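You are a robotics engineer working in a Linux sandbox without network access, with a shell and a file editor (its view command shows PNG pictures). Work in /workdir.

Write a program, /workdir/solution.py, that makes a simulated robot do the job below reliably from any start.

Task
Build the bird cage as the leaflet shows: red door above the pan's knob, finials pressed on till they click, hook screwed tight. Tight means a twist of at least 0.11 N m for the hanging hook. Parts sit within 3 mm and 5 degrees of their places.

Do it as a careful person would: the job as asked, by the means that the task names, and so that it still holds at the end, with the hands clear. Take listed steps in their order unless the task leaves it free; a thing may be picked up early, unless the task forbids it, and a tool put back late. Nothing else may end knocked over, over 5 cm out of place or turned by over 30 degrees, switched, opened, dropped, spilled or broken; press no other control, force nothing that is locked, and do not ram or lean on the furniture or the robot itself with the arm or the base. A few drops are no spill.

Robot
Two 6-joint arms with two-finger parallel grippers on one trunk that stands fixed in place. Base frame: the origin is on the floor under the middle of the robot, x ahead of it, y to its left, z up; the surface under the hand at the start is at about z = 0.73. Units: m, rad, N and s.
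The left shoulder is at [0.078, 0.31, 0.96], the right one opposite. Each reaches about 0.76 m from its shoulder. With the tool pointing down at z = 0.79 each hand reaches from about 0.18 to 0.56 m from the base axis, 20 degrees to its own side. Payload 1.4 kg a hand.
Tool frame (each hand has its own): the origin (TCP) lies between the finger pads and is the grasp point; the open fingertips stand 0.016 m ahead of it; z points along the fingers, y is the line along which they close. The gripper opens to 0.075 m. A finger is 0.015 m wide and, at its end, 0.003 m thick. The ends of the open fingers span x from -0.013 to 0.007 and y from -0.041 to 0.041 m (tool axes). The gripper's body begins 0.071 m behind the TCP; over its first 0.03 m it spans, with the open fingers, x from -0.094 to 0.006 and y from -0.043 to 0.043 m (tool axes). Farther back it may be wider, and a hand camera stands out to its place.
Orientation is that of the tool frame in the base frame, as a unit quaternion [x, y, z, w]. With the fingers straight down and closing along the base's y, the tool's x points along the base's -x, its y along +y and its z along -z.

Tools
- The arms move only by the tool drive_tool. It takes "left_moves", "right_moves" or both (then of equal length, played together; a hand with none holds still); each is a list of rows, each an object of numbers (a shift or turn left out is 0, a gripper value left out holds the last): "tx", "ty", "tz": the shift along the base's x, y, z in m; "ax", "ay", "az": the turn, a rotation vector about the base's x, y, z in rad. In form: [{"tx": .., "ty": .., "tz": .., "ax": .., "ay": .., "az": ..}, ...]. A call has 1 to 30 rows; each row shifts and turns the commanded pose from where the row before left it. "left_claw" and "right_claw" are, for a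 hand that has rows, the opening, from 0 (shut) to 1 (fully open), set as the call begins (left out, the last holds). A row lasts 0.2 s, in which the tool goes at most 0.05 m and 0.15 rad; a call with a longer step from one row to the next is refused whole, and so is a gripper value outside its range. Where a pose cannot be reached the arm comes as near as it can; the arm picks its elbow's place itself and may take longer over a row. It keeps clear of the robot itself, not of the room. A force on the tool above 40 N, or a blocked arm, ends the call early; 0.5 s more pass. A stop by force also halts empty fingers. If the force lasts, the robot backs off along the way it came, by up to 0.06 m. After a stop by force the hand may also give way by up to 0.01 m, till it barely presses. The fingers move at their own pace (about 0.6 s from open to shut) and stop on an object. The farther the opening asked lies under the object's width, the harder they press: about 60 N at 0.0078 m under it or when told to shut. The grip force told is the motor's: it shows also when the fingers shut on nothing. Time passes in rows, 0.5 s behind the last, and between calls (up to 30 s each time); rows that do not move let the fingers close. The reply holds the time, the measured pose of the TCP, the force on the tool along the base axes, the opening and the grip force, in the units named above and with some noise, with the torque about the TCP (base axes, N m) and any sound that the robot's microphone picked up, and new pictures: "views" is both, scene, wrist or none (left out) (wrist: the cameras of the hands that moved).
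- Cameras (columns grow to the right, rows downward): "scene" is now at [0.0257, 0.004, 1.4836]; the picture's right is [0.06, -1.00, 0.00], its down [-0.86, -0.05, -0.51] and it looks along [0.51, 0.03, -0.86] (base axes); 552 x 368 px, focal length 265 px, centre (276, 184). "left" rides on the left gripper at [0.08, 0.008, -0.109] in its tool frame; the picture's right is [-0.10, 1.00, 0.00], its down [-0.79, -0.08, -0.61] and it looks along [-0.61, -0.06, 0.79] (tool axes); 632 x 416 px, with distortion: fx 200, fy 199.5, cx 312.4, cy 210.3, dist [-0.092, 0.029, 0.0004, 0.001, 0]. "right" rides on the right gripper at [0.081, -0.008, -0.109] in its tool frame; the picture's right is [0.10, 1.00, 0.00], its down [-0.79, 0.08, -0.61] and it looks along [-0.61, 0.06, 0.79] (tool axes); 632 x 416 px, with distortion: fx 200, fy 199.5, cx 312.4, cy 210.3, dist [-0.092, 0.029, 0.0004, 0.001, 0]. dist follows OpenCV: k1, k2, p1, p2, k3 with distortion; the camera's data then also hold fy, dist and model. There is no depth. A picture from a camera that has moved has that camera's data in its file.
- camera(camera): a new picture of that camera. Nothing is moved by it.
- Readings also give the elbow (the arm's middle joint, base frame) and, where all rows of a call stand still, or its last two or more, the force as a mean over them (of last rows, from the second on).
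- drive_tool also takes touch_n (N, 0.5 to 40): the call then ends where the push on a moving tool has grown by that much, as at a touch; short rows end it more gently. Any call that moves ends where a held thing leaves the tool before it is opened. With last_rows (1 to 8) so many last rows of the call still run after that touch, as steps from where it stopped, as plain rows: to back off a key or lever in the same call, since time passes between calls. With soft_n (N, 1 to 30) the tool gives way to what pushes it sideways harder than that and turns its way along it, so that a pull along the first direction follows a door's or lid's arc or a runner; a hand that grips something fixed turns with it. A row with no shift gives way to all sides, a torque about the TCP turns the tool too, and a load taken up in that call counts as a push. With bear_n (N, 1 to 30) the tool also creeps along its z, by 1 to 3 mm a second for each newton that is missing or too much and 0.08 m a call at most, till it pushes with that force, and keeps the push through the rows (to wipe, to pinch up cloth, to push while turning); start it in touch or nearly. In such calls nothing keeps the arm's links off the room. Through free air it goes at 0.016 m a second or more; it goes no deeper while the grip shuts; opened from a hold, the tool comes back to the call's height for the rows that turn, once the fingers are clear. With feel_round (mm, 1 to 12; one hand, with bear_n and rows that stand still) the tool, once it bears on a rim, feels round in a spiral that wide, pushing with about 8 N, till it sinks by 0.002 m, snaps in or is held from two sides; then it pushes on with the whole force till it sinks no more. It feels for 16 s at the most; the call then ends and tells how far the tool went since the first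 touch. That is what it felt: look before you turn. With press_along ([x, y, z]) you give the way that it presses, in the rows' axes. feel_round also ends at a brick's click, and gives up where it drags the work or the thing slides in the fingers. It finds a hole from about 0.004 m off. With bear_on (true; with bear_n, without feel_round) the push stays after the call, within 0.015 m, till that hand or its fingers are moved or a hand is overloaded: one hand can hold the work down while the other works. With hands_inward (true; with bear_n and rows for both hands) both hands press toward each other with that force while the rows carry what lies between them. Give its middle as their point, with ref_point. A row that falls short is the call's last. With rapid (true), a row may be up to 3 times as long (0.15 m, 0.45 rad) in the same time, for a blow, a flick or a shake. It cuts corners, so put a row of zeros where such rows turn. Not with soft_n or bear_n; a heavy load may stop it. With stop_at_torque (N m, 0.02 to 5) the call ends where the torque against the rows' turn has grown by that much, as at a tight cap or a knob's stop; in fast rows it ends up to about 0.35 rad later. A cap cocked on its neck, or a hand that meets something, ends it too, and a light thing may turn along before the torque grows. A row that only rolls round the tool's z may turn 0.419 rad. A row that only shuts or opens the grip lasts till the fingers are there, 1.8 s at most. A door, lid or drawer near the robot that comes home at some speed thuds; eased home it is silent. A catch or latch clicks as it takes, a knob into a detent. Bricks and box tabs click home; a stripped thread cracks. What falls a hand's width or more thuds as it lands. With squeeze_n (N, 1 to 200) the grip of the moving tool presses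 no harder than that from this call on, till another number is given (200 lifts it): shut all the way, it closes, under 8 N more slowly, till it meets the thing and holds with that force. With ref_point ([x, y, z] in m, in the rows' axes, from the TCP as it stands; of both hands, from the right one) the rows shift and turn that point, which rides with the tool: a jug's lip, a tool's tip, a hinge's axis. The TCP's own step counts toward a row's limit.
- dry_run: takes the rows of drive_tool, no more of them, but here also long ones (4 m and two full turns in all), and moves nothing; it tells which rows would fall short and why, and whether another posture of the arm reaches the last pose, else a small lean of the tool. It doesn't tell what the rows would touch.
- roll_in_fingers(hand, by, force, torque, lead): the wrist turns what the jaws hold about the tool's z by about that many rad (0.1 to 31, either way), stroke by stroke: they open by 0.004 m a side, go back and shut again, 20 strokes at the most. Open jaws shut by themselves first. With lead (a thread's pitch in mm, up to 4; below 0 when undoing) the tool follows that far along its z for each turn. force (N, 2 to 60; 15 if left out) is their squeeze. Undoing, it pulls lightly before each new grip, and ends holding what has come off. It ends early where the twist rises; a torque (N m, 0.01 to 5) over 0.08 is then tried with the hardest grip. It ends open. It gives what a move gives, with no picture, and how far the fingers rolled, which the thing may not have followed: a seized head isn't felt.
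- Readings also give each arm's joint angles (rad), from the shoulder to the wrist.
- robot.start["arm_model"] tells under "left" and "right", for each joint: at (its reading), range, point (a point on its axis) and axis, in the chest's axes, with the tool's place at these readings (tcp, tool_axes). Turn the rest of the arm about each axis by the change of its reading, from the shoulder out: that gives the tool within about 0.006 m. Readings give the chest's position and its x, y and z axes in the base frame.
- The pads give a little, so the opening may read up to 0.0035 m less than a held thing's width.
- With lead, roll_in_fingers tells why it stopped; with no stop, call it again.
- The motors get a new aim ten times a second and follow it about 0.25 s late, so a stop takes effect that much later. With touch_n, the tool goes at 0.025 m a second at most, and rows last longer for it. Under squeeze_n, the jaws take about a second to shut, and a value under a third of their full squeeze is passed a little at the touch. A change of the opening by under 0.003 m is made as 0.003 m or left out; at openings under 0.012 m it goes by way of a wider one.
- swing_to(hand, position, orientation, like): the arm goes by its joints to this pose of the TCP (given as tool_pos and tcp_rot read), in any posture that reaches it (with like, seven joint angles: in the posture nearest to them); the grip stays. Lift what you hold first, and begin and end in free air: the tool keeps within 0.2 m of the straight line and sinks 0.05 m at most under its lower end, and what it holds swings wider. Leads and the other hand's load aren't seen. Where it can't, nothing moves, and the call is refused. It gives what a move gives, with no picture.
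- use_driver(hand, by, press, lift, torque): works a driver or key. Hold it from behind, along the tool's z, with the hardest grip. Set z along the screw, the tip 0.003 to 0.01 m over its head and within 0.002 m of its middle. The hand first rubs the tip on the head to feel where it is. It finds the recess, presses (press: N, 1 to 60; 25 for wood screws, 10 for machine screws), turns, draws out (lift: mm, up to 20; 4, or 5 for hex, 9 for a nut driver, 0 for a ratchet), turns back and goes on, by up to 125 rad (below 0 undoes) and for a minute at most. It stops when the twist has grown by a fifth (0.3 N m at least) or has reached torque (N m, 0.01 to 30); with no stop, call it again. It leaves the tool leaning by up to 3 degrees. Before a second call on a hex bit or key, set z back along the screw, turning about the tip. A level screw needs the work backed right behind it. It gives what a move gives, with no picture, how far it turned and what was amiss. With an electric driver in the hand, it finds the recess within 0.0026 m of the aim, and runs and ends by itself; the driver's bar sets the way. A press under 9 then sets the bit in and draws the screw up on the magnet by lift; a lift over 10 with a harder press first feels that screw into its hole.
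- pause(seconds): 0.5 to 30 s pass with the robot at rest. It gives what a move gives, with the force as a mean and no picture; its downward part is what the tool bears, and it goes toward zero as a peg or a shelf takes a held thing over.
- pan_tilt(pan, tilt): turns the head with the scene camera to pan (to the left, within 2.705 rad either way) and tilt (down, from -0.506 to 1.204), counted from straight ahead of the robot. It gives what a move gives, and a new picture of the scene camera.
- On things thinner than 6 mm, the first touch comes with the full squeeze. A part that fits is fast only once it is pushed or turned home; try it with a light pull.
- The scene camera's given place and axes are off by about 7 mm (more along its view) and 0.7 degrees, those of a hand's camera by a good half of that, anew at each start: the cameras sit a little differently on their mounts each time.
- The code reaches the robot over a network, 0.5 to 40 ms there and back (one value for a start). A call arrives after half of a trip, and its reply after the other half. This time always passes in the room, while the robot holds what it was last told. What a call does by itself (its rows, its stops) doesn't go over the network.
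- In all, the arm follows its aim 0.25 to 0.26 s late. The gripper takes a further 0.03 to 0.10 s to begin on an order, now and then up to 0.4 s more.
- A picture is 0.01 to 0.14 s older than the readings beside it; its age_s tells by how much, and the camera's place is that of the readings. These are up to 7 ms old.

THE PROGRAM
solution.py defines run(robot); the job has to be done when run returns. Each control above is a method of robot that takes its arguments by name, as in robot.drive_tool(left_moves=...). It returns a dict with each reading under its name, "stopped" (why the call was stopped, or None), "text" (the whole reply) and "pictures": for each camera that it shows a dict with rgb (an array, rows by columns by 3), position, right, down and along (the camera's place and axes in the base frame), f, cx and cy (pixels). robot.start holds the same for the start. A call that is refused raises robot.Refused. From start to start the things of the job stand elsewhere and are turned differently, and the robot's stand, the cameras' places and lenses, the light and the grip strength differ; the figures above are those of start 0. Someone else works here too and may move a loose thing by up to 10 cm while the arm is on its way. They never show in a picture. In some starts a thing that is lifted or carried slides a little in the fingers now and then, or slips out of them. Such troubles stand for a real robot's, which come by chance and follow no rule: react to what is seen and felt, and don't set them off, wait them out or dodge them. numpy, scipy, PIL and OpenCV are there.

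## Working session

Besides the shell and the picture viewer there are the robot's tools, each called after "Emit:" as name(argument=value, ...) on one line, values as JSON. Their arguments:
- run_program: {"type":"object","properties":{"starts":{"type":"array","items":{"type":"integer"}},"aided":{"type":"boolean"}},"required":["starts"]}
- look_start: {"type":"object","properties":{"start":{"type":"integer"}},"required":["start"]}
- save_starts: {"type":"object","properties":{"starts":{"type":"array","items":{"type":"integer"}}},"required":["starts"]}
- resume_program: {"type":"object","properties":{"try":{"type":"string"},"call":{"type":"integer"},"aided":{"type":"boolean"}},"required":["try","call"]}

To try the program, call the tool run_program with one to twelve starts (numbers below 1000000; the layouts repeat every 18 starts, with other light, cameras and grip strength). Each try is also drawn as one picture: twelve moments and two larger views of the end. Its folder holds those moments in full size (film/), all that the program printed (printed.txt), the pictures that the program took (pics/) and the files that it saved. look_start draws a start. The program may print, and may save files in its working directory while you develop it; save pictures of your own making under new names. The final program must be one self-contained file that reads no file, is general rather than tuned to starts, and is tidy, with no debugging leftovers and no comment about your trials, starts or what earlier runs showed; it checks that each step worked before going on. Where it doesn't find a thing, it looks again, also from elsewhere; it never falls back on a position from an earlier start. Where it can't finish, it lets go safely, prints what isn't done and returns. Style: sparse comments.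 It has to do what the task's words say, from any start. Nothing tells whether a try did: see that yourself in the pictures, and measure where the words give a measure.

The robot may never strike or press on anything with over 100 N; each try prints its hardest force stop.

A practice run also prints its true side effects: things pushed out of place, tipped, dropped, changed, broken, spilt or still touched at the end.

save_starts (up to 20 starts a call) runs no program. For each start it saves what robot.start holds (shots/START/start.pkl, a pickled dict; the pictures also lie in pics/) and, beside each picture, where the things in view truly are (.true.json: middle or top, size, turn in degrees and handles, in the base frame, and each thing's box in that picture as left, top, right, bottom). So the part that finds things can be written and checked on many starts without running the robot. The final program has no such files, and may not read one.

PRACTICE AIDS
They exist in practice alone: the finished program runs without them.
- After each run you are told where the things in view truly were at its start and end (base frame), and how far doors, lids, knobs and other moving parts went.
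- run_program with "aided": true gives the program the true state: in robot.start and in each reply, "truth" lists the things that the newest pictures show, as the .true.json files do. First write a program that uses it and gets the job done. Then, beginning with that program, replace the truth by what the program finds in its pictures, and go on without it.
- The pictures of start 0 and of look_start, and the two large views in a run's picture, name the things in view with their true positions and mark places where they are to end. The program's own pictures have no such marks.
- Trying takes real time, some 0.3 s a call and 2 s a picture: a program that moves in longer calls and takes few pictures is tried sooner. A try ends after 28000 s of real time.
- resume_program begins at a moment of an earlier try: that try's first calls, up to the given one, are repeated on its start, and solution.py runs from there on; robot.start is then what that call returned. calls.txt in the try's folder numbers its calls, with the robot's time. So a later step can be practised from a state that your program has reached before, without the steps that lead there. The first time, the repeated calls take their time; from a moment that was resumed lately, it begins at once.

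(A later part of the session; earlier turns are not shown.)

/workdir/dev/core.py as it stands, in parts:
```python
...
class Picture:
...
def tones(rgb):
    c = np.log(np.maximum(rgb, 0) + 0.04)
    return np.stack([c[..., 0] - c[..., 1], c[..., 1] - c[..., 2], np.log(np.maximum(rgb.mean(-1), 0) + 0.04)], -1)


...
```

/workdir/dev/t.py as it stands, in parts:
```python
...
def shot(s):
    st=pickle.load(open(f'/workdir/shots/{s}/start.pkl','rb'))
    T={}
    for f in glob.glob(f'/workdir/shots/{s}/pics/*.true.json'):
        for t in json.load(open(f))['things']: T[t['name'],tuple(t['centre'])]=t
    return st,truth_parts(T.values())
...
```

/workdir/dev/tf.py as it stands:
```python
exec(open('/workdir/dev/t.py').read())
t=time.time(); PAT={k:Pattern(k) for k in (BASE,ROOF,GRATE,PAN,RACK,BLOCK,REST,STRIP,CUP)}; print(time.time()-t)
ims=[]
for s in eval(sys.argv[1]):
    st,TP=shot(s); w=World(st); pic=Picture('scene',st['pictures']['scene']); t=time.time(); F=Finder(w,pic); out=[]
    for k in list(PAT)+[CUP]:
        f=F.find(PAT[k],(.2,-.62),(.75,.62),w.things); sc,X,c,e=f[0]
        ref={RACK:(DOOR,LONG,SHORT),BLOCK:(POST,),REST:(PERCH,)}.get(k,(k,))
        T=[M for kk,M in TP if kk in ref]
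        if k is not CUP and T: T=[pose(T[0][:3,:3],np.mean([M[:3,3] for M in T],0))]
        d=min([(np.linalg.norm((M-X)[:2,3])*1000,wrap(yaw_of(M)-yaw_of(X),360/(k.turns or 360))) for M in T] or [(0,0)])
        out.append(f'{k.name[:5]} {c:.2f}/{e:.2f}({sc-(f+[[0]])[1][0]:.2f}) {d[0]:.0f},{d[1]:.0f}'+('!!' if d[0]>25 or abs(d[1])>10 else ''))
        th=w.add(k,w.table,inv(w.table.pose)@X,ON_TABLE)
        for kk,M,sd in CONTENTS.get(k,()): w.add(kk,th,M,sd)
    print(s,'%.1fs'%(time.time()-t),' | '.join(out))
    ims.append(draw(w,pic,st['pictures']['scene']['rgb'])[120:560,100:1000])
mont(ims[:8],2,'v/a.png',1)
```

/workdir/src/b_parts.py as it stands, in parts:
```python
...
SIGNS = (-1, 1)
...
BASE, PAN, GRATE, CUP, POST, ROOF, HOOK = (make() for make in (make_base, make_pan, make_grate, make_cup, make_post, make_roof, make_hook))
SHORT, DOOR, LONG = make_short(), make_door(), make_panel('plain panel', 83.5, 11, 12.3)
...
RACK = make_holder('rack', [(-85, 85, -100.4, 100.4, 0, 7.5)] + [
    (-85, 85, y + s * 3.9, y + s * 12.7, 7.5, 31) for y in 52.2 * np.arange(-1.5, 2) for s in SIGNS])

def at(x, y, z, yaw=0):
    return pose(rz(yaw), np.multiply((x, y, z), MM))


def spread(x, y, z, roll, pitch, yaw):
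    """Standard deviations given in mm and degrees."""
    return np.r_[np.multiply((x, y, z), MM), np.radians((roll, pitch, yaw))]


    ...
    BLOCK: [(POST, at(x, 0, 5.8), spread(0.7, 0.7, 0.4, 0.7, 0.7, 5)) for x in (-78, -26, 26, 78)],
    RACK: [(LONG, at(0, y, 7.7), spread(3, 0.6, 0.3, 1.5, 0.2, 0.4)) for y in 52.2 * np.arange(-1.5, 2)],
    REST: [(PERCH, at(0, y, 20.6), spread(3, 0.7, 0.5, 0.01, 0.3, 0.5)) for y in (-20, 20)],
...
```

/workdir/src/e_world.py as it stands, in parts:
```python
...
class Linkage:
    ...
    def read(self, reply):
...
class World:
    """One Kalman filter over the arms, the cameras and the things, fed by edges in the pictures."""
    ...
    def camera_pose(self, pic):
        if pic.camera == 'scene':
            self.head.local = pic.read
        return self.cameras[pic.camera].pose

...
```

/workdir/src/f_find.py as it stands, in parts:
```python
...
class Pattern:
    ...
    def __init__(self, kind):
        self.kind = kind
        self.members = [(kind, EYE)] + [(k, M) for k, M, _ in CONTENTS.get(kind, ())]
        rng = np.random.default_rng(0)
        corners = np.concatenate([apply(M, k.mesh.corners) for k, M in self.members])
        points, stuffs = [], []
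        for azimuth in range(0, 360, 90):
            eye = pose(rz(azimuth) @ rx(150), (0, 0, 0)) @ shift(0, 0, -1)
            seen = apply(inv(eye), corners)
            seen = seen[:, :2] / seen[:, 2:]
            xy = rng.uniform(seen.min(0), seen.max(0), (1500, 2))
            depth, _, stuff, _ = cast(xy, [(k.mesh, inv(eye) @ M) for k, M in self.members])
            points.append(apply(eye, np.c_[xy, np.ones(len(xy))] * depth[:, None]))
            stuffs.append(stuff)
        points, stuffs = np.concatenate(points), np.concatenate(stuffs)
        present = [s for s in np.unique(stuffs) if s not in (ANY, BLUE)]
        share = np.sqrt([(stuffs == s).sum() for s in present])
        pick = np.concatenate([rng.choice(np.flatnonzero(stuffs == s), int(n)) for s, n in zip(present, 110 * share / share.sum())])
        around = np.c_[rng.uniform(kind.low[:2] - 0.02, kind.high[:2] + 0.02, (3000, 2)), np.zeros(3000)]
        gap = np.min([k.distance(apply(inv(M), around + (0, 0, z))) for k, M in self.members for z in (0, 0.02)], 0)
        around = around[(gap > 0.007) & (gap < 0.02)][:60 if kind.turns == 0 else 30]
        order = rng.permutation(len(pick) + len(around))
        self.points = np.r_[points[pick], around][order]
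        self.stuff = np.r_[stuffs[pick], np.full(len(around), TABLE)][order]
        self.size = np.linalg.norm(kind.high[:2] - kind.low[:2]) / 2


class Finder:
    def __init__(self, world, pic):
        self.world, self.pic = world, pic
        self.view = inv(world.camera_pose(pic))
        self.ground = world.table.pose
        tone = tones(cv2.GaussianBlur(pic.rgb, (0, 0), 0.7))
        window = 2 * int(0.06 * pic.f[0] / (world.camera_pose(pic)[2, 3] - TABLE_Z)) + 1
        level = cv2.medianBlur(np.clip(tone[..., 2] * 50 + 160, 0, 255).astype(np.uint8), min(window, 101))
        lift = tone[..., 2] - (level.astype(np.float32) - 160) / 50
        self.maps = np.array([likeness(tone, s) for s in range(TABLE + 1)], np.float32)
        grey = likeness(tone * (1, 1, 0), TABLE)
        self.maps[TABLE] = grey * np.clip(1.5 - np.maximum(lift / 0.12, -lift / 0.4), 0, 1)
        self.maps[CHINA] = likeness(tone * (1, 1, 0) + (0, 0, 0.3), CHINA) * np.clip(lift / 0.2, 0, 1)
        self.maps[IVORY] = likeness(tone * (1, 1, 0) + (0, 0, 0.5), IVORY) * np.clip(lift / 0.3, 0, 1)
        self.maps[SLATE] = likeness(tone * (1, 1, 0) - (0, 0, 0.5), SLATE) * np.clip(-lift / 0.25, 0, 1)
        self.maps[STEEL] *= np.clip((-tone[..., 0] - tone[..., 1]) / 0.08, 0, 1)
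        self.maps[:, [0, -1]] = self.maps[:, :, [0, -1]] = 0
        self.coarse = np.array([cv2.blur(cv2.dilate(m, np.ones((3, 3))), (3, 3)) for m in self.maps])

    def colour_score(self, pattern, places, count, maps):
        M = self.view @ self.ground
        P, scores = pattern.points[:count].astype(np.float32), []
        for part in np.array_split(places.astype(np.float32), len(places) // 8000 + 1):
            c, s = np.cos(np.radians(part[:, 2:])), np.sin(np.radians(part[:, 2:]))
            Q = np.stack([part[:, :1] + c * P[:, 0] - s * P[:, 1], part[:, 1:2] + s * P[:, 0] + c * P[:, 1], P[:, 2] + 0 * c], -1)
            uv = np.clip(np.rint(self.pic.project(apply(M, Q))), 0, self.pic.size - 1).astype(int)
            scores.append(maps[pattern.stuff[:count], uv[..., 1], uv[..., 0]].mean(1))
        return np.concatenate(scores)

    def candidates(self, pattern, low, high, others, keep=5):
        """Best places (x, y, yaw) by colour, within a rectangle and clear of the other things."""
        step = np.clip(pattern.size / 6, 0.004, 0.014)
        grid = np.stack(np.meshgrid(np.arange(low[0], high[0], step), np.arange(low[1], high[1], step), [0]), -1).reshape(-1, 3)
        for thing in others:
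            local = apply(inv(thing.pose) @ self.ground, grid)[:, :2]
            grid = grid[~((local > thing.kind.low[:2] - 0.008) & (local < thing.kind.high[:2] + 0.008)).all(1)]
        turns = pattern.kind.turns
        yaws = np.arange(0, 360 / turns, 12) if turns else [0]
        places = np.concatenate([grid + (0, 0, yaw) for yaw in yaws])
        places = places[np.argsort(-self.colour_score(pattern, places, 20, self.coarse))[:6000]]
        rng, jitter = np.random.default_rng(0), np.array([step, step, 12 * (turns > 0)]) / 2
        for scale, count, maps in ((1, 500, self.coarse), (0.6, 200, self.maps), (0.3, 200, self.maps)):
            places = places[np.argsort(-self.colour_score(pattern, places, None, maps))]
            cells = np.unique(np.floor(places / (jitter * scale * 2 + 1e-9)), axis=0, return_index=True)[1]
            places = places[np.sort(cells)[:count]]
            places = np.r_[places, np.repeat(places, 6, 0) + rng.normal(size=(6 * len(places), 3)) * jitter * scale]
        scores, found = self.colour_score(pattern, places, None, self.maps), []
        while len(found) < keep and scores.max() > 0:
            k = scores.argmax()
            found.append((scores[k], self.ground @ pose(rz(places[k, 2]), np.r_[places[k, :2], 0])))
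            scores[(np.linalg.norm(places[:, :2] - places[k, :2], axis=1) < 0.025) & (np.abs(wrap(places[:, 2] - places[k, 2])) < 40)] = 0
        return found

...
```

Emit:
run_program(starts=[18,19,20,21,22,23,24,25,26], aided=true)

```text
start 18: the program ran to its end; ended at 7 s after 4 calls; force stops 0; side effects: none; picture: runs/007_start18/film.png
truly, at the start (base frame, m): cage base middle [0.592, 0.08, 0.753], turned -90.0 degrees; sliding pan middle [0.409, 0.091, 0.739], turned 1.0 degrees; floor grate middle [0.368, -0.203, 0.739], turned 93.0 degrees; feed cup middle [0.374, -0.381, 0.745], turned 128.0 degrees; feed cup middle [0.521, -0.424, 0.745], turned 93.0 degrees; grooved post middle [0.401, 0.41, 0.832], turned -84.0 degrees; grooved post middle [0.406, 0.358, 0.832], turned -84.0 degrees; grooved post middle [0.411, 0.307, 0.832], turned -84.0 degrees; grooved post middle [0.417, 0.255, 0.832], turned -84.0 degrees; door panel middle [0.584, 0.517, 0.807], turned 16.0 degrees; plain long panel middle [0.599, 0.467, 0.807], turned 16.0 degrees; short panel middle [0.612, 0.423, 0.807], turned 16.0 degrees; short panel middle [0.626, 0.373, 0.807], turned 16.0 degrees; perch middle [0.564, 0.288, 0.751], turned -81.0 degrees; perch middle [0.57, 0.248, 0.751], turned -81.0 degrees; cage roof middle [0.554, -0.162, 0.759], turned -84.0 degrees
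truly, at the end (base frame, m): cage base middle [0.592, 0.08, 0.753], turned -90.0 degrees; sliding pan middle [0.409, 0.091, 0.739], turned 1.0 degrees; floor grate middle [0.368, -0.203, 0.739], turned 93.0 degrees; feed cup middle [0.374, -0.381, 0.745], turned 128.0 degrees; feed cup middle [0.521, -0.424, 0.745], turned 93.0 degrees; grooved post middle [0.401, 0.41, 0.832], turned -84.0 degrees; grooved post middle [0.406, 0.358, 0.832], turned -84.0 degrees; grooved post middle [0.411, 0.307, 0.832], turned -84.0 degrees; grooved post middle [0.417, 0.255, 0.832], turned -84.0 degrees; door panel middle [0.584, 0.517, 0.807], turned 16.0 degrees; plain long panel middle [0.599, 0.467, 0.807], turned 16.0 degrees; short panel middle [0.612, 0.423, 0.807], turned 16.0 degrees; short panel middle [0.626, 0.373, 0.807], turned 16.0 degrees; perch middle [0.564, 0.288, 0.751], turned -81.0 degrees; perch middle [0.57, 0.248, 0.751], turned -81.0 degrees; cage roof middle [0.554, -0.162, 0.759], turned -84.0 degrees
left [[-0.489 -0.247  0.836  0.332]
 [-0.125  0.969  0.214  0.37 ]
 [-0.863  0.    -0.505  1.203]
 [ 0.     0.     0.     1.   ]]
[ 0.00703907 -0.00155665  0.00426007  0.00298723 -0.00736621  0.00484822]
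right [[-0.505  0.     0.863  0.341]
 [ 0.     1.     0.    -0.3  ]
 [-0.863  0.    -0.505  1.203]
 [ 0.     0.     0.     1.   ]]
[ 0.01041727  0.00155717 -0.0070552   0.0078882  -0.01195273  0.00306795]
time_s: 7.2
left_tool_pos: [0.3313, 0.3703, 1.2015]
left_tcp_rot: [-0.108, 0.862, 0.062, 0.491]
left_force: [-0.9, 0.7, 0.3]
left_torque: [0.01, 0.0, 0.01]
left_gripper_width: 0.0749
left_gripper_force: 0.1
left_joint angles: [-0.258, -0.452, 0.0, 1.555, 1.004, 1.564, -0.005]
left_elbow: [-0.0318, 0.276, 1.197]
right_tool_pos: [0.3402, -0.2987, 1.2037]
right_tcp_rot: [0.0, 0.868, -0.002, 0.496]
right_force: [-0.6, 0.2, 0.1]
right_torque: [0.02, 0.02, 0.0]
right_gripper_width: 0.0749
right_gripper_force: 0.1
right_joint angles: [0.01, -0.45, 0.0, 1.543, 1.009, 1.583, 0.003]
right_elbow: [-0.0349, -0.3008, 1.198]
chest position: [0.0, 0.0002, 0.9601]
chest axes: [[1.0, 0.0, 0.0], [0.0, 1.0, 0.0], [0.0, 0.0, 1.0]]
head pan, tilt: [-0.002, 1.052]
taken ['stopped', 'text', 'taken', 'truth', 'pictures']

start 19: the program ran to its end; ended at 7 s after 4 calls; force stops 0; side effects: none; picture: runs/007_start19/film.png
truly, at the start (base frame, m): cage base middle [0.492, 0.08, 0.753], turned -90.0 degrees; sliding pan middle [0.31, 0.075, 0.739], turned 4.0 degrees; floor grate middle [0.284, -0.114, 0.739], turned -95.0 degrees; feed cup middle [0.34, -0.237, 0.745], turned 9.0 degrees; feed cup middle [0.261, -0.246, 0.745], turned -140.0 degrees; grooved post middle [0.273, 0.413, 0.832], turned -85.0 degrees; grooved post middle [0.277, 0.361, 0.832], turned -85.0 degrees; grooved post middle [0.282, 0.309, 0.832], turned -85.0 degrees; grooved post middle [0.287, 0.257, 0.832], turned -85.0 degrees; door panel middle [0.449, 0.514, 0.807], turned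 29.0 degrees; plain long panel middle [0.474, 0.468, 0.807], turned 29.0 degrees; short panel middle [0.496, 0.428, 0.807], turned 29.0 degrees; short panel middle [0.521, 0.382, 0.807], turned 29.0 degrees; perch middle [0.428, 0.266, 0.751], turned -80.0 degrees; perch middle [0.435, 0.226, 0.751], turned -80.0 degrees; cage roof middle [0.494, -0.159, 0.759], turned -86.0 degrees
truly, at the end (base frame, m): cage base middle [0.492, 0.08, 0.753], turned -90.0 degrees; sliding pan middle [0.31, 0.075, 0.739], turned 4.0 degrees; floor grate middle [0.284, -0.114, 0.739], turned -95.0 degrees; feed cup middle [0.34, -0.237, 0.745], turned 9.0 degrees; feed cup middle [0.261, -0.246, 0.745], turned -140.0 degrees; grooved post middle [0.273, 0.413, 0.832], turned -85.0 degrees; grooved post middle [0.277, 0.361, 0.832], turned -85.0 degrees; grooved post middle [0.282, 0.309, 0.832], turned -85.0 degrees; grooved post middle [0.287, 0.257, 0.832], turned -85.0 degrees; door panel middle [0.449, 0.514, 0.807], turned 29.0 degrees; plain long panel middle [0.474, 0.468, 0.807], turned 29.0 degrees; short panel middle [0.496, 0.428, 0.807], turned 29.0 degrees; short panel middle [0.521, 0.382, 0.807], turned 29.0 degrees; perch middle [0.428, 0.266, 0.751], turned -80.0 degrees; perch middle [0.435, 0.226, 0.751], turned -80.0 degrees; cage roof middle [0.494, -0.159, 0.759], turned -86.0 degrees
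left [[-0.489 -0.247  0.836  0.332]
 [-0.125  0.969  0.214  0.37 ]
 [-0.863  0.    -0.505  1.203]
 [ 0.     0.     0.     1.   ]]
[-0.00195369 -0.01253228  0.0136329  -0.0056693  -0.00176868  0.00200767]
right [[-0.505  0.     0.863  0.341]
 [ 0.     1.     0.    -0.3  ]
 [-0.863  0.    -0.505  1.203]
 [ 0.     0.     0.     1.   ]]
[ 0.01058847 -0.00164156  0.00170503  0.00251152 -0.00985521  0.00509484]
time_s: 6.8
left_tool_pos: [0.3305, 0.3683, 1.2018]
left_tcp_rot: [-0.106, 0.86, 0.061, 0.495]
left_force: [0.4, -0.5, 1.0]
left_torque: [0.0, 0.01, 0.0]
left_gripper_width: 0.0749
left_gripper_force: 0.0
left_joint angles: [-0.248, -0.463, 0.0, 1.564, 0.995, 1.569, -0.002]
left_elbow: [-0.0352, 0.276, 1.196]
right_tool_pos: [0.3404, -0.2983, 1.202]
right_tcp_rot: [0.001, 0.868, 0.0, 0.496]
right_force: [-0.8, -0.4, -0.4]
right_torque: [-0.04, 0.02, 0.03]
right_gripper_width: 0.0749
right_gripper_force: 0.1
right_joint angles: [0.01, -0.452, 0.0, 1.552, 1.004, 1.581, 0.005]
right_elbow: [-0.035, -0.301, 1.197]
chest position: [0.0001, 0.0, 0.9598]
chest axes: [[1.0, 0.0, 0.0], [0.0, 1.0, 0.0], [0.0, 0.0, 1.0]]
head pan, tilt: [0.002, 1.052]
taken ['stopped', 'text', 'taken', 'truth', 'pictures']

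start 20: the program ran to its end; ended at 7 s after 4 calls; force stops 0; side effects: none; picture: runs/007_start20/film.png
truly, at the start (base frame, m): cage base middle [0.596, 0.061, 0.753], turned 178.0 degrees; sliding pan middle [0.371, 0.069, 0.739], turned -1.0 degrees; floor grate middle [0.374, -0.135, 0.739], turned -97.0 degrees; feed cup middle [0.306, -0.292, 0.745], turned 28.0 degrees; feed cup middle [0.507, -0.474, 0.745], turned -28.0 degrees; grooved post middle [0.367, 0.469, 0.832], turned -102.0 degrees; grooved post middle [0.357, 0.418, 0.832], turned -102.0 degrees; grooved post middle [0.346, 0.368, 0.832], turned -102.0 degrees; grooved post middle [0.335, 0.317, 0.832], turned -102.0 degrees; door panel middle [0.553, 0.481, 0.807], turned -15.0 degrees; plain long panel middle [0.539, 0.431, 0.807], turned -15.0 degrees; short panel middle [0.527, 0.387, 0.807], turned -15.0 degrees; short panel middle [0.514, 0.336, 0.807], turned -15.0 degrees; perch middle [0.552, 0.234, 0.751], turned -103.0 degrees; perch middle [0.543, 0.195, 0.751], turned -103.0 degrees; cage roof middle [0.549, -0.209, 0.759], turned -92.0 degrees
truly, at the end (base frame, m): cage base middle [0.596, 0.061, 0.753], turned 178.0 degrees; sliding pan middle [0.371, 0.069, 0.739], turned -1.0 degrees; floor grate middle [0.374, -0.135, 0.739], turned -97.0 degrees; feed cup middle [0.306, -0.292, 0.745], turned 28.0 degrees; feed cup middle [0.507, -0.474, 0.745], turned -28.0 degrees; grooved post middle [0.367, 0.469, 0.832], turned -102.0 degrees; grooved post middle [0.357, 0.418, 0.832], turned -102.0 degrees; grooved post middle [0.346, 0.368, 0.832], turned -102.0 degrees; grooved post middle [0.335, 0.317, 0.832], turned -102.0 degrees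; door panel middle [0.553, 0.481, 0.807], turned -15.0 degrees; plain long panel middle [0.539, 0.431, 0.807], turned -15.0 degrees; short panel middle [0.527, 0.387, 0.807], turned -15.0 degrees; short panel middle [0.514, 0.336, 0.807], turned -15.0 degrees; perch middle [0.552, 0.234, 0.751], turned -103.0 degrees; perch middle [0.543, 0.195, 0.751], turned -103.0 degrees; cage roof middle [0.549, -0.209, 0.759], turned -92.0 degrees
left [[-0.489 -0.247  0.836  0.332]
 [-0.125  0.969  0.214  0.37 ]
 [-0.863  0.    -0.505  1.203]
 [ 0.     0.     0.     1.   ]]
[ 0.0013616   0.00323221 -0.00210074 -0.000254   -0.00158322  0.00305728]
right [[-0.505  0.     0.863  0.341]
 [ 0.     1.     0.    -0.3  ]
 [-0.863  0.    -0.505  1.203]
 [ 0.     0.     0.     1.   ]]
[-0.00429725 -0.00078188 -0.00207714  0.00809568  0.00021452 -0.00188826]
time_s: 6.8
left_tool_pos: [0.3331, 0.37, 1.2032]
left_tcp_rot: [-0.106, 0.861, 0.062, 0.493]
left_force: [0.5, -0.7, -1.1]
left_torque: [0.02, 0.02, 0.0]
left_gripper_width: 0.0751
left_gripper_force: 0.0
left_joint angles: [-0.251, -0.447, 0.0, 1.548, 1.0, 1.569, -0.003]
left_elbow: [-0.0311, 0.2769, 1.1979]
right_tool_pos: [0.3397, -0.3012, 1.2025]
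right_tcp_rot: [0.001, 0.869, -0.001, 0.495]
right_force: [0.4, 0.0, 0.1]
right_torque: [0.02, 0.0, -0.01]
right_gripper_width: 0.0751
right_gripper_force: 0.0
right_joint angles: [-0.005, -0.452, 0.0, 1.548, 1.009, 1.569, -0.002]
right_elbow: [-0.035, -0.3002, 1.198]
chest position: [0.0001, 0.0, 0.9602]
chest axes: [[1.0, 0.0, 0.0], [0.0, 1.0, 0.0], [0.0, 0.0, 1.0]]
head pan, tilt: [-0.002, 1.049]
taken ['stopped', 'text', 'taken', 'truth', 'pictures']

start 21: the program ran to its end; ended at 7 s after 4 calls; force stops 0; side effects: none; picture: runs/007_start21/film.png
truly, at the start (base frame, m): cage base middle [0.492, 0.08, 0.753], turned -90.0 degrees; sliding pan middle [0.311, 0.083, 0.739], turned 1.0 degrees; floor grate middle [0.272, -0.113, 0.739], turned 87.0 degrees; feed cup middle [0.332, -0.255, 0.745], turned -8.0 degrees; feed cup middle [0.305, -0.41, 0.745], turned 2.0 degrees; grooved post middle [0.319, 0.533, 0.832], turned -101.0 degrees; grooved post middle [0.309, 0.482, 0.832], turned -101.0 degrees; grooved post middle [0.3, 0.431, 0.832], turned -101.0 degrees; grooved post middle [0.29, 0.38, 0.832], turned -101.0 degrees; door panel middle [0.48, 0.533, 0.807], turned 13.0 degrees; plain long panel middle [0.492, 0.483, 0.807], turned 13.0 degrees; short panel middle [0.502, 0.438, 0.807], turned 13.0 degrees; short panel middle [0.514, 0.387, 0.807], turned 13.0 degrees; perch middle [0.58, 0.284, 0.751], turned -112.0 degrees; perch middle [0.565, 0.247, 0.751], turned -112.0 degrees; cage roof middle [0.487, -0.171, 0.759], turned -88.0 degrees
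truly, at the end (base frame, m): cage base middle [0.492, 0.08, 0.753], turned -90.0 degrees; sliding pan middle [0.311, 0.083, 0.739], turned 1.0 degrees; floor grate middle [0.272, -0.113, 0.739], turned 87.0 degrees; feed cup middle [0.332, -0.255, 0.745], turned -8.0 degrees; feed cup middle [0.305, -0.41, 0.745], turned 2.0 degrees; grooved post middle [0.319, 0.533, 0.832], turned -101.0 degrees; grooved post middle [0.309, 0.482, 0.832], turned -101.0 degrees; grooved post middle [0.3, 0.431, 0.832], turned -101.0 degrees; grooved post middle [0.29, 0.38, 0.832], turned -101.0 degrees; door panel middle [0.48, 0.533, 0.807], turned 13.0 degrees; plain long panel middle [0.492, 0.483, 0.807], turned 13.0 degrees; short panel middle [0.502, 0.438, 0.807], turned 13.0 degrees; short panel middle [0.514, 0.387, 0.807], turned 13.0 degrees; perch middle [0.58, 0.284, 0.751], turned -112.0 degrees; perch middle [0.565, 0.247, 0.751], turned -112.0 degrees; cage roof middle [0.487, -0.171, 0.759], turned -88.0 degrees
left [[-0.489 -0.247  0.836  0.332]
 [-0.125  0.969  0.214  0.37 ]
 [-0.863  0.    -0.505  1.203]
 [ 0.     0.     0.     1.   ]]
[ 0.0012008  -0.00119695  0.00570963  0.00021455 -0.00367728 -0.00296913]
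right [[-0.505  0.     0.863  0.341]
 [ 0.     1.     0.    -0.3  ]
 [-0.863  0.    -0.505  1.203]
 [ 0.     0.     0.     1.   ]]
[-0.00039204 -0.00289866  0.00258675  0.00385294 -0.00343614 -0.00206278]
time_s: 7.0
left_tool_pos: [0.3322, 0.369, 1.2012]
left_tcp_rot: [-0.109, 0.862, 0.06, 0.492]
left_force: [0.4, 0.1, 0.5]
left_torque: [0.02, -0.01, 0.03]
left_gripper_width: 0.075
left_gripper_force: 0.1
left_joint angles: [-0.251, -0.452, 0.0, 1.555, 1.002, 1.567, 0.003]
left_elbow: [-0.0322, 0.276, 1.197]
right_tool_pos: [0.3398, -0.3009, 1.2018]
right_tcp_rot: [0.0, 0.869, -0.002, 0.495]
right_force: [-0.1, 0.3, 0.0]
right_torque: [-0.01, 0.0, 0.0]
right_gripper_width: 0.075
right_gripper_force: 0.1
right_joint angles: [0.0, -0.454, 0.0, 1.553, 1.005, 1.574, -0.002]
right_elbow: [-0.0357, -0.3, 1.197]
chest position: [0.0, 0.0, 0.96]
chest axes: [[1.0, 0.0, 0.0], [0.0, 1.0, 0.0], [0.0, 0.0, 1.0]]
head pan, tilt: [-0.002, 1.052]
taken ['stopped', 'text', 'taken', 'truth', 'pictures']

start 22: the program ran to its end; ended at 7 s after 4 calls; force stops 0; side effects: none; picture: runs/007_start22/film.png
truly, at the start (base frame, m): cage base middle [0.544, 0.032, 0.753], turned -90.0 degrees; sliding pan middle [0.356, 0.019, 0.739], turned -1.0 degrees; floor grate middle [0.343, -0.203, 0.739], turned 78.0 degrees; feed cup middle [0.492, -0.453, 0.745], turned 63.0 degrees; feed cup middle [0.326, -0.435, 0.745], turned -89.0 degrees; grooved post middle [0.32, 0.407, 0.832], turned -98.0 degrees; grooved post middle [0.313, 0.356, 0.832], turned -98.0 degrees; grooved post middle [0.306, 0.304, 0.832], turned -98.0 degrees; grooved post middle [0.3, 0.253, 0.832], turned -98.0 degrees; door panel middle [0.574, 0.471, 0.807], turned -1.0 degrees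; plain long panel middle [0.573, 0.419, 0.807], turned -1.0 degrees; short panel middle [0.572, 0.373, 0.807], turned -1.0 degrees; short panel middle [0.571, 0.321, 0.807], turned -1.0 degrees; perch middle [0.588, 0.231, 0.751], turned -113.0 degrees; perch middle [0.572, 0.194, 0.751], turned -113.0 degrees; cage roof middle [0.546, -0.223, 0.759], turned -81.0 degrees
truly, at the end (base frame, m): cage base middle [0.544, 0.032, 0.753], turned -90.0 degrees; sliding pan middle [0.356, 0.019, 0.739], turned -1.0 degrees; floor grate middle [0.343, -0.203, 0.739], turned 78.0 degrees; feed cup middle [0.492, -0.453, 0.745], turned 63.0 degrees; feed cup middle [0.326, -0.435, 0.745], turned -89.0 degrees; grooved post middle [0.32, 0.407, 0.832], turned -98.0 degrees; grooved post middle [0.313, 0.356, 0.832], turned -98.0 degrees; grooved post middle [0.306, 0.304, 0.832], turned -98.0 degrees; grooved post middle [0.3, 0.253, 0.832], turned -98.0 degrees; door panel middle [0.574, 0.471, 0.807], turned -1.0 degrees; plain long panel middle [0.573, 0.419, 0.807], turned -1.0 degrees; short panel middle [0.572, 0.373, 0.807], turned -1.0 degrees; short panel middle [0.571, 0.321, 0.807], turned -1.0 degrees; perch middle [0.588, 0.231, 0.751], turned -113.0 degrees; perch middle [0.572, 0.194, 0.751], turned -113.0 degrees; cage roof middle [0.546, -0.223, 0.759], turned -81.0 degrees
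left [[-0.489 -0.247  0.836  0.332]
 [-0.125  0.969  0.214  0.37 ]
 [-0.863  0.    -0.505  1.203]
 [ 0.     0.     0.     1.   ]]
[ 0.01524202 -0.00630309  0.01580735 -0.00965647 -0.01765142  0.0050395 ]
right [[-0.505  0.     0.863  0.341]
 [ 0.     1.     0.    -0.3  ]
 [-0.863  0.    -0.505  1.203]
 [ 0.     0.     0.     1.   ]]
[ 0.01094985 -0.00052913 -0.00344    -0.00045524 -0.01663661  0.00715272]
time_s: 6.7
left_tool_pos: [0.332, 0.371, 1.2006]
left_tcp_rot: [-0.108, 0.861, 0.06, 0.494]
left_force: [-0.9, 0.1, 0.4]
left_torque: [0.01, 0.02, 0.01]
left_gripper_width: 0.075
left_gripper_force: 0.1
left_joint angles: [-0.264, -0.457, 0.0, 1.566, 0.991, 1.553, -0.005]
left_elbow: [-0.033, 0.2751, 1.197]
right_tool_pos: [0.341, -0.2993, 1.2044]
right_tcp_rot: [0.003, 0.866, -0.003, 0.499]
right_force: [-0.4, 0.5, 0.0]
right_torque: [-0.01, 0.04, 0.01]
right_gripper_width: 0.075
right_gripper_force: 0.1
right_joint angles: [0.01, -0.452, 0.0, 1.546, 1.0, 1.588, 0.007]
right_elbow: [-0.0351, -0.3009, 1.197]
chest position: [0.0, 0.0, 0.9601]
chest axes: [[1.0, 0.0, 0.0], [0.0, 1.0, 0.0], [0.0, 0.0, 1.0]]
head pan, tilt: [0.002, 1.049]
taken ['stopped', 'text', 'taken', 'truth', 'pictures']

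start 23: the simulator could not run this start; take another

start 24: the program ran to its end; ended at 7 s after 4 calls; force stops 0; side effects: none; picture: runs/007_start24/film.png
truly, at the start (base frame, m): cage base middle [0.542, 0.03, 0.753], turned -90.0 degrees; sliding pan middle [0.355, 0.01, 0.739], turned 1.0 degrees; floor grate middle [0.338, -0.211, 0.739], turned -86.0 degrees; feed cup middle [0.322, -0.476, 0.745], turned -14.0 degrees; feed cup middle [0.526, -0.459, 0.745], turned 169.0 degrees; grooved post middle [0.37, 0.333, 0.832], turned -93.0 degrees; grooved post middle [0.367, 0.281, 0.832], turned -93.0 degrees; grooved post middle [0.365, 0.229, 0.832], turned -93.0 degrees; grooved post middle [0.362, 0.177, 0.832], turned -93.0 degrees; door panel middle [0.531, 0.455, 0.807], turned 15.0 degrees; plain long panel middle [0.544, 0.405, 0.807], turned 15.0 degrees; short panel middle [0.555, 0.36, 0.807], turned 15.0 degrees; short panel middle [0.568, 0.31, 0.807], turned 15.0 degrees; perch middle [0.577, 0.209, 0.751], turned -91.0 degrees; perch middle [0.577, 0.169, 0.751], turned -91.0 degrees; cage roof middle [0.514, -0.219, 0.759], turned -93.0 degrees
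truly, at the end (base frame, m): cage base middle [0.542, 0.03, 0.753], turned -90.0 degrees; sliding pan middle [0.355, 0.01, 0.739], turned 1.0 degrees; floor grate middle [0.338, -0.211, 0.739], turned -86.0 degrees; feed cup middle [0.322, -0.476, 0.745], turned -14.0 degrees; feed cup middle [0.526, -0.459, 0.745], turned 169.0 degrees; grooved post middle [0.37, 0.333, 0.832], turned -93.0 degrees; grooved post middle [0.367, 0.281, 0.832], turned -93.0 degrees; grooved post middle [0.365, 0.229, 0.832], turned -93.0 degrees; grooved post middle [0.362, 0.177, 0.832], turned -93.0 degrees; door panel middle [0.531, 0.455, 0.807], turned 15.0 degrees; plain long panel middle [0.544, 0.405, 0.807], turned 15.0 degrees; short panel middle [0.555, 0.36, 0.807], turned 15.0 degrees; short panel middle [0.568, 0.31, 0.807], turned 15.0 degrees; perch middle [0.577, 0.209, 0.751], turned -91.0 degrees; perch middle [0.577, 0.169, 0.751], turned -91.0 degrees; cage roof middle [0.514, -0.219, 0.759], turned -93.0 degrees
left [[-0.489 -0.247  0.836  0.332]
 [-0.125  0.969  0.214  0.37 ]
 [-0.863  0.    -0.505  1.203]
 [ 0.     0.     0.     1.   ]]
[ 0.0059999  -0.00522321  0.00611398  0.00062067 -0.00539057 -0.0001593 ]
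right [[-0.505  0.     0.863  0.341]
 [ 0.     1.     0.    -0.3  ]
 [-0.863  0.    -0.505  1.203]
 [ 0.     0.     0.     1.   ]]
[ 0.00543693  0.00077416 -0.00055023  0.00294491 -0.01194401  0.00507065]
time_s: 7.0
left_tool_pos: [0.331, 0.3698, 1.2019]
left_tcp_rot: [-0.11, 0.861, 0.061, 0.492]
left_force: [0.0, -0.9, -0.4]
left_torque: [0.0, 0.02, -0.01]
left_gripper_width: 0.075
left_gripper_force: 0.1
left_joint angles: [-0.257, -0.456, 0.0, 1.555, 1.002, 1.566, 0.0]
left_elbow: [-0.0329, 0.2761, 1.1969]
right_tool_pos: [0.3409, -0.3003, 1.2022]
right_tcp_rot: [0.003, 0.868, -0.003, 0.496]
right_force: [-0.4, 0.3, -0.6]
right_torque: [0.0, 0.0, -0.02]
right_gripper_width: 0.075
right_gripper_force: 0.1
right_joint angles: [0.005, -0.45, 0.0, 1.55, 1.004, 1.583, 0.005]
right_elbow: [-0.0349, -0.3001, 1.1978]
chest position: [0.0001, -0.0, 0.9599]
chest axes: [[1.0, 0.0, 0.0], [0.0, 1.0, 0.0], [0.0, 0.0, 1.0]]
head pan, tilt: [-0.002, 1.051]
taken ['stopped', 'text', 'taken', 'truth', 'pictures']

start 25: the program ran to its end; ended at 7 s after 4 calls; force stops 0; side effects: none; picture: runs/007_start25/film.png
truly, at the start (base frame, m): cage base middle [0.542, 0.08, 0.753], turned -90.0 degrees; sliding pan middle [0.368, 0.073, 0.739], turned 0.0 degrees; floor grate middle [0.371, -0.152, 0.739], turned -85.0 degrees; feed cup middle [0.302, -0.419, 0.745], turned -175.0 degrees; feed cup middle [0.38, -0.277, 0.745], turned -4.0 degrees; grooved post middle [0.359, 0.376, 0.832], turned -97.0 degrees; grooved post middle [0.352, 0.324, 0.832], turned -97.0 degrees; grooved post middle [0.346, 0.273, 0.832], turned -97.0 degrees; grooved post middle [0.339, 0.221, 0.832], turned -97.0 degrees; door panel middle [0.579, 0.488, 0.807],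 turned 2.0 degrees; plain long panel middle [0.58, 0.436, 0.807], turned 2.0 degrees; short panel middle [0.582, 0.39, 0.807], turned 2.0 degrees; short panel middle [0.583, 0.338, 0.807], turned 2.0 degrees; perch middle [0.605, 0.262, 0.751], turned -86.0 degrees; perch middle [0.608, 0.222, 0.751], turned -86.0 degrees; cage roof middle [0.564, -0.152, 0.759], turned -90.0 degrees
truly, at the end (base frame, m): cage base middle [0.542, 0.08, 0.753], turned -90.0 degrees; sliding pan middle [0.368, 0.073, 0.739], turned 0.0 degrees; floor grate middle [0.371, -0.152, 0.739], turned -85.0 degrees; feed cup middle [0.302, -0.419, 0.745], turned -175.0 degrees; feed cup middle [0.38, -0.277, 0.745], turned -4.0 degrees; grooved post middle [0.359, 0.376, 0.832], turned -97.0 degrees; grooved post middle [0.352, 0.324, 0.832], turned -97.0 degrees; grooved post middle [0.346, 0.273, 0.832], turned -97.0 degrees; grooved post middle [0.339, 0.221, 0.832], turned -97.0 degrees; door panel middle [0.579, 0.488, 0.807], turned 2.0 degrees; plain long panel middle [0.58, 0.436, 0.807], turned 2.0 degrees; short panel middle [0.582, 0.39, 0.807], turned 2.0 degrees; short panel middle [0.583, 0.338, 0.807], turned 2.0 degrees; perch middle [0.605, 0.262, 0.751], turned -86.0 degrees; perch middle [0.608, 0.222, 0.751], turned -86.0 degrees; cage roof middle [0.564, -0.152, 0.759], turned -90.0 degrees
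left [[-0.489 -0.247  0.836  0.332]
 [-0.125  0.969  0.214  0.37 ]
 [-0.863  0.    -0.505  1.203]
 [ 0.     0.     0.     1.   ]]
[ 4.26821999e-05 -4.67587750e-03  8.18544203e-03 -1.68211297e-03
 -4.77020441e-03  7.00268869e-06]
right [[-0.505  0.     0.863  0.341]
 [ 0.     1.     0.    -0.3  ]
 [-0.863  0.    -0.505  1.203]
 [ 0.     0.     0.     1.   ]]
[-0.00100406 -0.00636104  0.00810567 -0.00129273 -0.00580023  0.00484134]
time_s: 6.9
left_tool_pos: [0.3318, 0.3685, 1.2014]
left_tcp_rot: [-0.107, 0.862, 0.059, 0.493]
left_force: [0.9, -0.2, 0.3]
left_torque: [0.02, 0.03, -0.02]
left_gripper_width: 0.075
left_gripper_force: 0.0
left_joint angles: [-0.25, -0.456, 0.0, 1.559, 1.0, 1.566, 0.0]
left_elbow: [-0.0331, 0.2759, 1.1969]
right_tool_pos: [0.3398, -0.3011, 1.2016]
right_tcp_rot: [0.004, 0.868, -0.001, 0.497]
right_force: [0.1, 1.1, 0.1]
right_torque: [0.02, -0.01, -0.01]
right_gripper_width: 0.075
right_gripper_force: 0.0
right_joint angles: [0.0, -0.457, 0.0, 1.559, 1.0, 1.576, 0.005]
right_elbow: [-0.0369, -0.2999, 1.1971]
chest position: [-0.0, 0.0, 0.9599]
chest axes: [[1.0, 0.0, 0.0], [0.0, 1.0, 0.0], [0.0, 0.0, 1.0]]
head pan, tilt: [0.002, 1.049]
taken ['stopped', 'text', 'taken', 'truth', 'pictures']

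start 26: the simulator could not run this start; take another
```

```bash
cd /workdir && python3 - <<'E'
p='/workdir/src/f_find.py'; s=open(p).read()
a=s.index("        tone = tones(cv2.GaussianBlur"); b=s.index("        self.maps[:, [0, -1]]")
s=s[:a]+'''        scale = pic.f[0] / (1.15 * (world.camera_pose(pic)[2, 3] - TABLE_Z))
        tone = tones(cv2.GaussianBlur(pic.rgb, (0, 0), 0.7))
        light, chroma = np.ascontiguousarray(tone[..., 2]), tone[..., 0] + 1j * tone[..., 1]

        def window(size):
            return min(2 * int(size * scale / 2) + 3, 101)

        def bump(size):
            return cv2.morphologyEx(light, cv2.MORPH_TOPHAT, cv2.getStructuringElement(cv2.MORPH_ELLIPSE, (window(size),) * 2))

        level = cv2.medianBlur(np.clip(light * 50 + 160, 0, 255).astype(np.uint8), window(0.2))
        lift = light - (level.astype(np.float32) - 160) / 50
        grey = np.clip(2 - np.abs(chroma) / 0.15, 0, 1)
        self.maps = np.zeros((TABLE + 1,) + light.shape, np.float32)
        for stuff in (WOOD, CANE, BRASS, RED):
            pure = complex(*COLOURS[stuff][:2])
            self.maps[stuff] = np.clip(np.abs(chroma) / abs(pure) / 0.35 - 0.4, 0, 1) * np.exp(-(np.angle(chroma / pure) / 0.45) ** 4)
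        self.maps[TABLE] = grey * np.clip(1.8 - np.maximum(lift / 0.15, -lift / 0.4), 0, 1)
        self.maps[CHINA] = grey * np.clip(bump(0.014) / 0.25 - 0.15, 0, 1)
        self.maps[IVORY] = grey * np.clip(bump(0.035) / 0.4 - 0.4, 0, 1)
        self.maps[SLATE] = grey * np.clip(0.2 - np.minimum(lift, light + 0.15) / 0.35, 0, 1)
        self.maps[STEEL] = grey * np.clip((-tone[..., 0] - tone[..., 1]) / 0.08, 0, 1)
'''+s[b:]
s=s.replace("""        present = [s for""","""        if kind is CUP:
            stuffs[points[:, 2] < 0.0295] = ANY
        present = [s for""")
s=s.replace("[:60 if kind.turns == 0 else 30]","[:30]")
s=s.replace("step = np.clip(pattern.size / 6, 0.004, 0.014)","step = np.clip(pattern.size / 7, 0.003, 0.014)")
s=s.replace("keep=5):","keep=8):")
open(p,'w').write(s)
p='/workdir/src/b_parts.py'; s=open(p).read()
s=s.replace("""    RACK: [(LONG, at(0, y, 7.7), spread(3, 0.6, 0.3, 1.5, 0.2, 0.4)) for y in 52.2 * np.arange(-1.5, 2)],""",
"""    RACK: [(kind, at(0, 52.2 * (i - 1.5), 7.7), spread(3, 0.6, 0.3, 1.5, 0.2, 0.4)) for i, kind in enumerate((SHORT, SHORT, LONG, LONG))],""")
s=s.replace("for y in 52.2 * np.arange(-1.5, 2) for s in SIGNS])","for y in 52.2 * np.arange(-1.5, 2) for s in SIGNS], 1)")
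open(p,'w').write(s)
p='/workdir/dev/tf.py'; s=open(p).read()
s=s.replace("st,TP=shot(s); w=World(st); pic=Picture('scene',st['pictures']['scene']);","""st,TP=shot(s%18)
    if s>17:
        L=pickle.load(open(glob.glob(f'runs/*_start{s}/log.pkl')[0],'rb')); st={**L[0],'pictures':{**L[0]['pictures'],**L[1]['pictures']}}
    w=World(st)
    if s>17: [a.read(L[1]) for a in w.arms.values()]
    pic=Picture('scene',st['pictures']['scene']);""")
s=s.replace("360/(k.turns or 360)","180 if k is BASE else 360/(k.turns or 360)")
s=s.replace("{d[0]:.0f},{d[1]:.0f}'+","{d[0]:.0f}'+").replace("{k.name[:5]} {c:.2f}/{e:.2f}({sc-(f+[[0]])[1][0]:.2f})","{k.name[:2]} {c*100:.0f}/{e*100:.0f}({100*(sc-(f+[[0]])[1][0]):.0f})")
open(p,'w').write(s)
E
python3 dev/tf.py "[18,19,20,21,22,24,25,5,8,9,10,11,12,13,14,15,16,17]"
```

```text
0.05934929847717285
18 3.7s ba 93/96(4) 6 | ro 90/92(137) 5 | gr 75/79(29) 4 | pa 87/75(32) 6 | ra 61/15(1) 726!! | po 68/85(26) 6 | pe 64/4(0) 490!! | st 87/66(20) 0 | cu 74/81(21) 1 | cu 65/57(8) 1
19 3.2s ba 90/90(1) 2 | ro 88/92(28) 3 | gr 73/81(43) 4 | pa 83/70(22) 4 | ra 56/18(1) 624!! | po 60/82(25) 5 | pe 63/22(0) 631!! | st 84/65(21) 0 | cu 97/67(26) 7 | cu 67/74(33) 5
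20 3.2s ba 92/96(1) 15 | ro 87/90(45) 17 | gr 69/85(24) 10 | pa 85/53(19) 8 | ra 57/15(1) 638!! | po 61/78(22) 10 | pe 65/10(0) 614!! | st 88/68(19) 0 | cu 68/66(7) 13 | cu 59/72(14) 144!!
21 3.3s ba 91/92(2) 6 | ro 91/92(48) 3 | gr 75/89(42) 4 | pa 83/68(21) 5 | ra 54/38(1) 68!! | po 63/73(17) 7 | pe 65/26(4) 513!! | st 90/66(21) 0 | cu 91/81(16) 2 | cu 78/73(22) 3
22 3.3s ba 92/93(1) 12 | ro 86/91(21) 18 | gr 79/80(33) 14 | pa 86/72(26) 11 | ra 59/12(0) 703!! | po 67/83(46) 6 | pe 65/6(1) 454!! | st 88/66(21) 0 | cu 80/77(13) 17 | cu 80/52(18) 22
24 3.1s ba 91/91(0) 19 | ro 87/94(134) 20 | gr 70/87(30) 16 | pa 84/70(22) 15 | ra 57/21(1) 645!! | po 69/75(23) 10 | pe 65/8(2) 464!! | st 88/68(23) 0 | cu 66/0(2) 272!! | cu 57/62(16) 16
25 3.6s ba 88/91(0) 16 | ro 88/90(134) 16 | gr 76/80(36) 10 | pa 80/71(11) 10 | ra 58/16(1) 685!! | po 65/74(14) 15 | pe 62/27(1) 624!! | st 75/49(1) 0 | cu 87/75(7) 14 | cu 74/85(38) 14
5 3.5s ba 93/92(2) 16 | ro 90/94(137) 14 | gr 76/88(40) 15 | pa 84/72(24) 16 | ra 60/17(0) 754!! | po 61/22(1) 148!! | pe 67/24(1) 615!! | st 91/69(21) 0 | cu 52/57(10) 237!! | cu 58/27(4) 733!!
8 3.8s ba 91/88(0) 30!! | ro 78/74(21) 32!! | gr 73/85(3) 25 | pa 85/68(25) 23 | ra 55/63(19) 29!! | po 62/79(18) 22 | pe 64/17(2) 598!! | st 73/61(5) 0 | cu 92/63(18) 30!! | cu 73/65(24) 27!!
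9 3.4s ba 91/95(1) 3 | ro 86/93(133) 2 | gr 72/88(35) 3 | pa 89/72(21) 4 | ra 57/23(1) 831!! | po 70/38(3) 33!! | pe 65/21(1) 463!! | st 74/51(5) 0 | cu 62/64(13) 5 | cu 62/39(2) 437!!
10 3.8s ba 91/88(0) 6 | ro 70/68(25) 7 | gr 79/79(37) 6 | pa 84/69(21) 5 | ra 55/21(1) 767!! | po 71/84(24) 4 | pe 65/7(0) 564!! | st 68/12(1) 0 | cu 66/41(4) 162!! | cu 67/36(2) 78!!
11 4.3s ba 62/43(4) 244!! | ro 50/16(1) 182!! | gr 48/31(2) 80!! | pa 84/70(33) 4 | ra 58/19(1) 731!! | po 71/81(24) 7 | pe 65/22(4) 592!! | st 88/64(19) 0 | cu 88/80(19) 4 | cu 72/74(18) 5
12 3.6s ba 89/93(0) 6 | ro 86/92(36) 5 | gr 69/84(28) 4 | pa 85/70(24) 5 | ra 56/24(0) 863!! | po 71/84(31) 7 | pe 64/15(0) 766!! | st 72/52(10) 0 | cu 77/65(10) 5 | cu 67/63(15) 6
13 3.7s ba 89/94(1) 8 | ro 55/29(2) 621!! | gr 79/83(51) 8 | pa 83/79(44) 7 | ra 58/38(9) 59!! | po 61/16(2) 758!! | pe 69/27(8) 393!! | st 83/54(10) 0 | cu 90/97(58) 11 | cu 65/42(2) 136!!
14 4.1s ba 92/93(0) 14 | ro 87/93(45) 13 | gr 75/85(31) 12 | pa 89/74(28) 12 | ra 55/37(7) 50!! | po 66/86(21) 13 | pe 64/21(2) 606!! | st 84/65(17) 0 | cu 95/87(4) 12 | cu 91/86(37) 11
15 3.8s ba 92/92(2) 12 | ro 71/64(29) 11 | gr 70/91(33) 11 | pa 83/64(11) 13 | ra 56/18(1) 91!! | po 75/82(24) 15 | pe 65/10(0) 534!! | st 73/30(6) 0 | cu 83/69(35) 12 | cu 59/60(9) 12
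16 3.9s ba 59/52(4) 154!! | ro 77/83(43) 16 | gr 78/90(54) 15 | pa 88/81(47) 13 | ra 54/22(0) 852!! | po 75/81(30) 13 | pe 65/16(2) 59!! | st 71/42(9) 0 | cu 94/81(5) 16 | cu 95/68(39) 16
17 4.1s ba 90/98(1) 14 | ro 76/72(23) 15 | gr 73/83(28) 14 | pa 86/77(17) 13 | ra 58/18(3) 675!! | po 70/85(19) 14 | pe 65/15(0) 551!! | st 69/34(4) 0 | cu 95/81(34) 15 | cu 73/56(14) 269!!
```

```bash
cd /workdir && python3 - <<'E'
p='/workdir/src/f_find.py'; s=open(p).read()
s=s.replace("""        P, scores = pattern.points[:count].astype(np.float32), []
""","""        P, stuff, scores = pattern.points[:count].astype(np.float32), pattern.stuff[:count], []
        groups = (stuff[:, None] == np.unique(stuff)).astype(np.float32)
""")
s=s.replace("""            scores.append(maps[pattern.stuff[:count], uv[..., 1], uv[..., 0]].mean(1))
""","""            means = maps[stuff, uv[..., 1], uv[..., 0]] @ (groups / groups.sum(0))
            scores.append(np.exp(np.log(means + 0.03) @ groups.mean(0)))
""")
s=s.replace("places, 20, self.coarse","places, 28, self.coarse")
open(p,'w').write(s)
E
python3 dev/tf.py "[20,24,25,5,9,11,16,17,18,19,21,22]"
```

```text
0.06079673767089844
20 3.8s ba 95/96(1) 15 | ro 90/90(134) 17 | gr 70/85(37) 9 | pa 83/56(30) 9 | ra 58/38(3) 115!! | po 56/66(11) 17 | pe 57/64(15) 26!! | st 90/68(32) 0 | cu 69/66(5) 13 | cu 61/71(9) 144!!
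24 3.4s ba 94/87(1) 17 | ro 89/94(136) 20 | gr 73/87(37) 16 | pa 83/73(28) 16 | ra 56/30(1) 55!! | po 68/75(14) 10 | pe 61/38(6) 138!! | st 89/67(49) 0 | cu 68/0(2) 274!! | cu 57/63(15) 16
25 3.5s ba 91/88(0) 17 | ro 91/90(136) 16 | gr 78/84(48) 9 | pa 75/69(19) 9 | ra 48/46(2) 23 | po 63/78(23) 13 | pe 54/72(22) 15 | st 91/63(33) 0 | cu 90/75(9) 14 | cu 76/86(38) 14
5 3.8s ba 95/92(2) 16 | ro 93/94(47) 14 | gr 79/87(54) 16 | pa 79/71(31) 16 | ra 58/39(0) 79!! | po 57/71(11) 20 | pe 64/27(1) 534!! | st 93/69(40) 0 | cu 79/90(40) 15 | cu 56/56(14) 236!!
9 3.9s ba 93/94(1) 3 | ro 88/92(41) 2 | gr 74/89(54) 3 | pa 91/72(24) 4 | ra 50/37(6) 58!! | po 64/74(11) 10 | pe 61/27(0) 632!! | st 80/52(24) 0 | cu 65/62(14) 5 | cu 63/39(0) 437!!
11 4.3s ba 65/45(5) 248!! | ro 52/25(4) 24!! | gr 82/88(52) 2 | pa 83/68(37) 5 | ra 58/15(2) 657!! | po 72/81(14) 7 | pe 61/54(5) 2 | st 92/64(35) 0 | cu 91/80(19) 4 | cu 75/73(18) 5
16 4.3s ba 64/53(9) 154!! | ro 79/83(42) 16 | gr 81/91(53) 15 | pa 91/81(41) 13 | ra 53/20(5) 627!! | po 76/81(24) 13 | pe 56/37(4) 7 | st 56/36(0) 0 | cu 97/81(4) 16 | cu 98/68(45) 16
17 4.2s ba 94/92(0) 14 | ro 79/71(24) 15 | gr 73/83(36) 13 | pa 87/77(26) 13 | ra 56/26(4) 79!! | po 71/85(26) 14 | pe 59/71(8) 17 | st 63/17(2) 0 | cu 98/81(48) 15 | cu 72/36(10) 284!!
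18 4.1s ba 95/96(5) 6 | ro 93/92(24) 5 | gr 72/79(32) 4 | pa 88/74(36) 6 | ra 54/28(1) 146!! | po 67/85(31) 6 | pe 62/33(1) 119!! | st 91/67(35) 0 | cu 76/83(23) 1 | cu 66/55(6) 1
19 3.9s ba 92/89(1) 2 | ro 90/92(44) 3 | gr 74/81(45) 4 | pa 78/70(37) 3 | ra 54/76(4) 3 | po 57/84(13) 4 | pe 59/66(6) 4 | st 86/65(44) 0 | cu 100/67(27) 7 | cu 69/75(34) 6
21 4.2s ba 93/92(1) 6 | ro 93/92(139) 3 | gr 76/89(41) 4 | pa 82/66(28) 7 | ra 52/67(12) 5!! | po 60/73(15) 7 | pe 58/74(18) 5 | st 92/66(33) 0 | cu 94/81(17) 3 | cu 81/73(26) 3
22 4.1s ba 93/93(0) 12 | ro 88/91(42) 18 | gr 81/80(48) 14 | pa 84/72(31) 11 | ra 51/77(21) 7 | po 66/82(23) 6 | pe 57/70(23) 5 | st 90/66(39) 0 | cu 83/77(13) 17 | cu 83/52(17) 22
```

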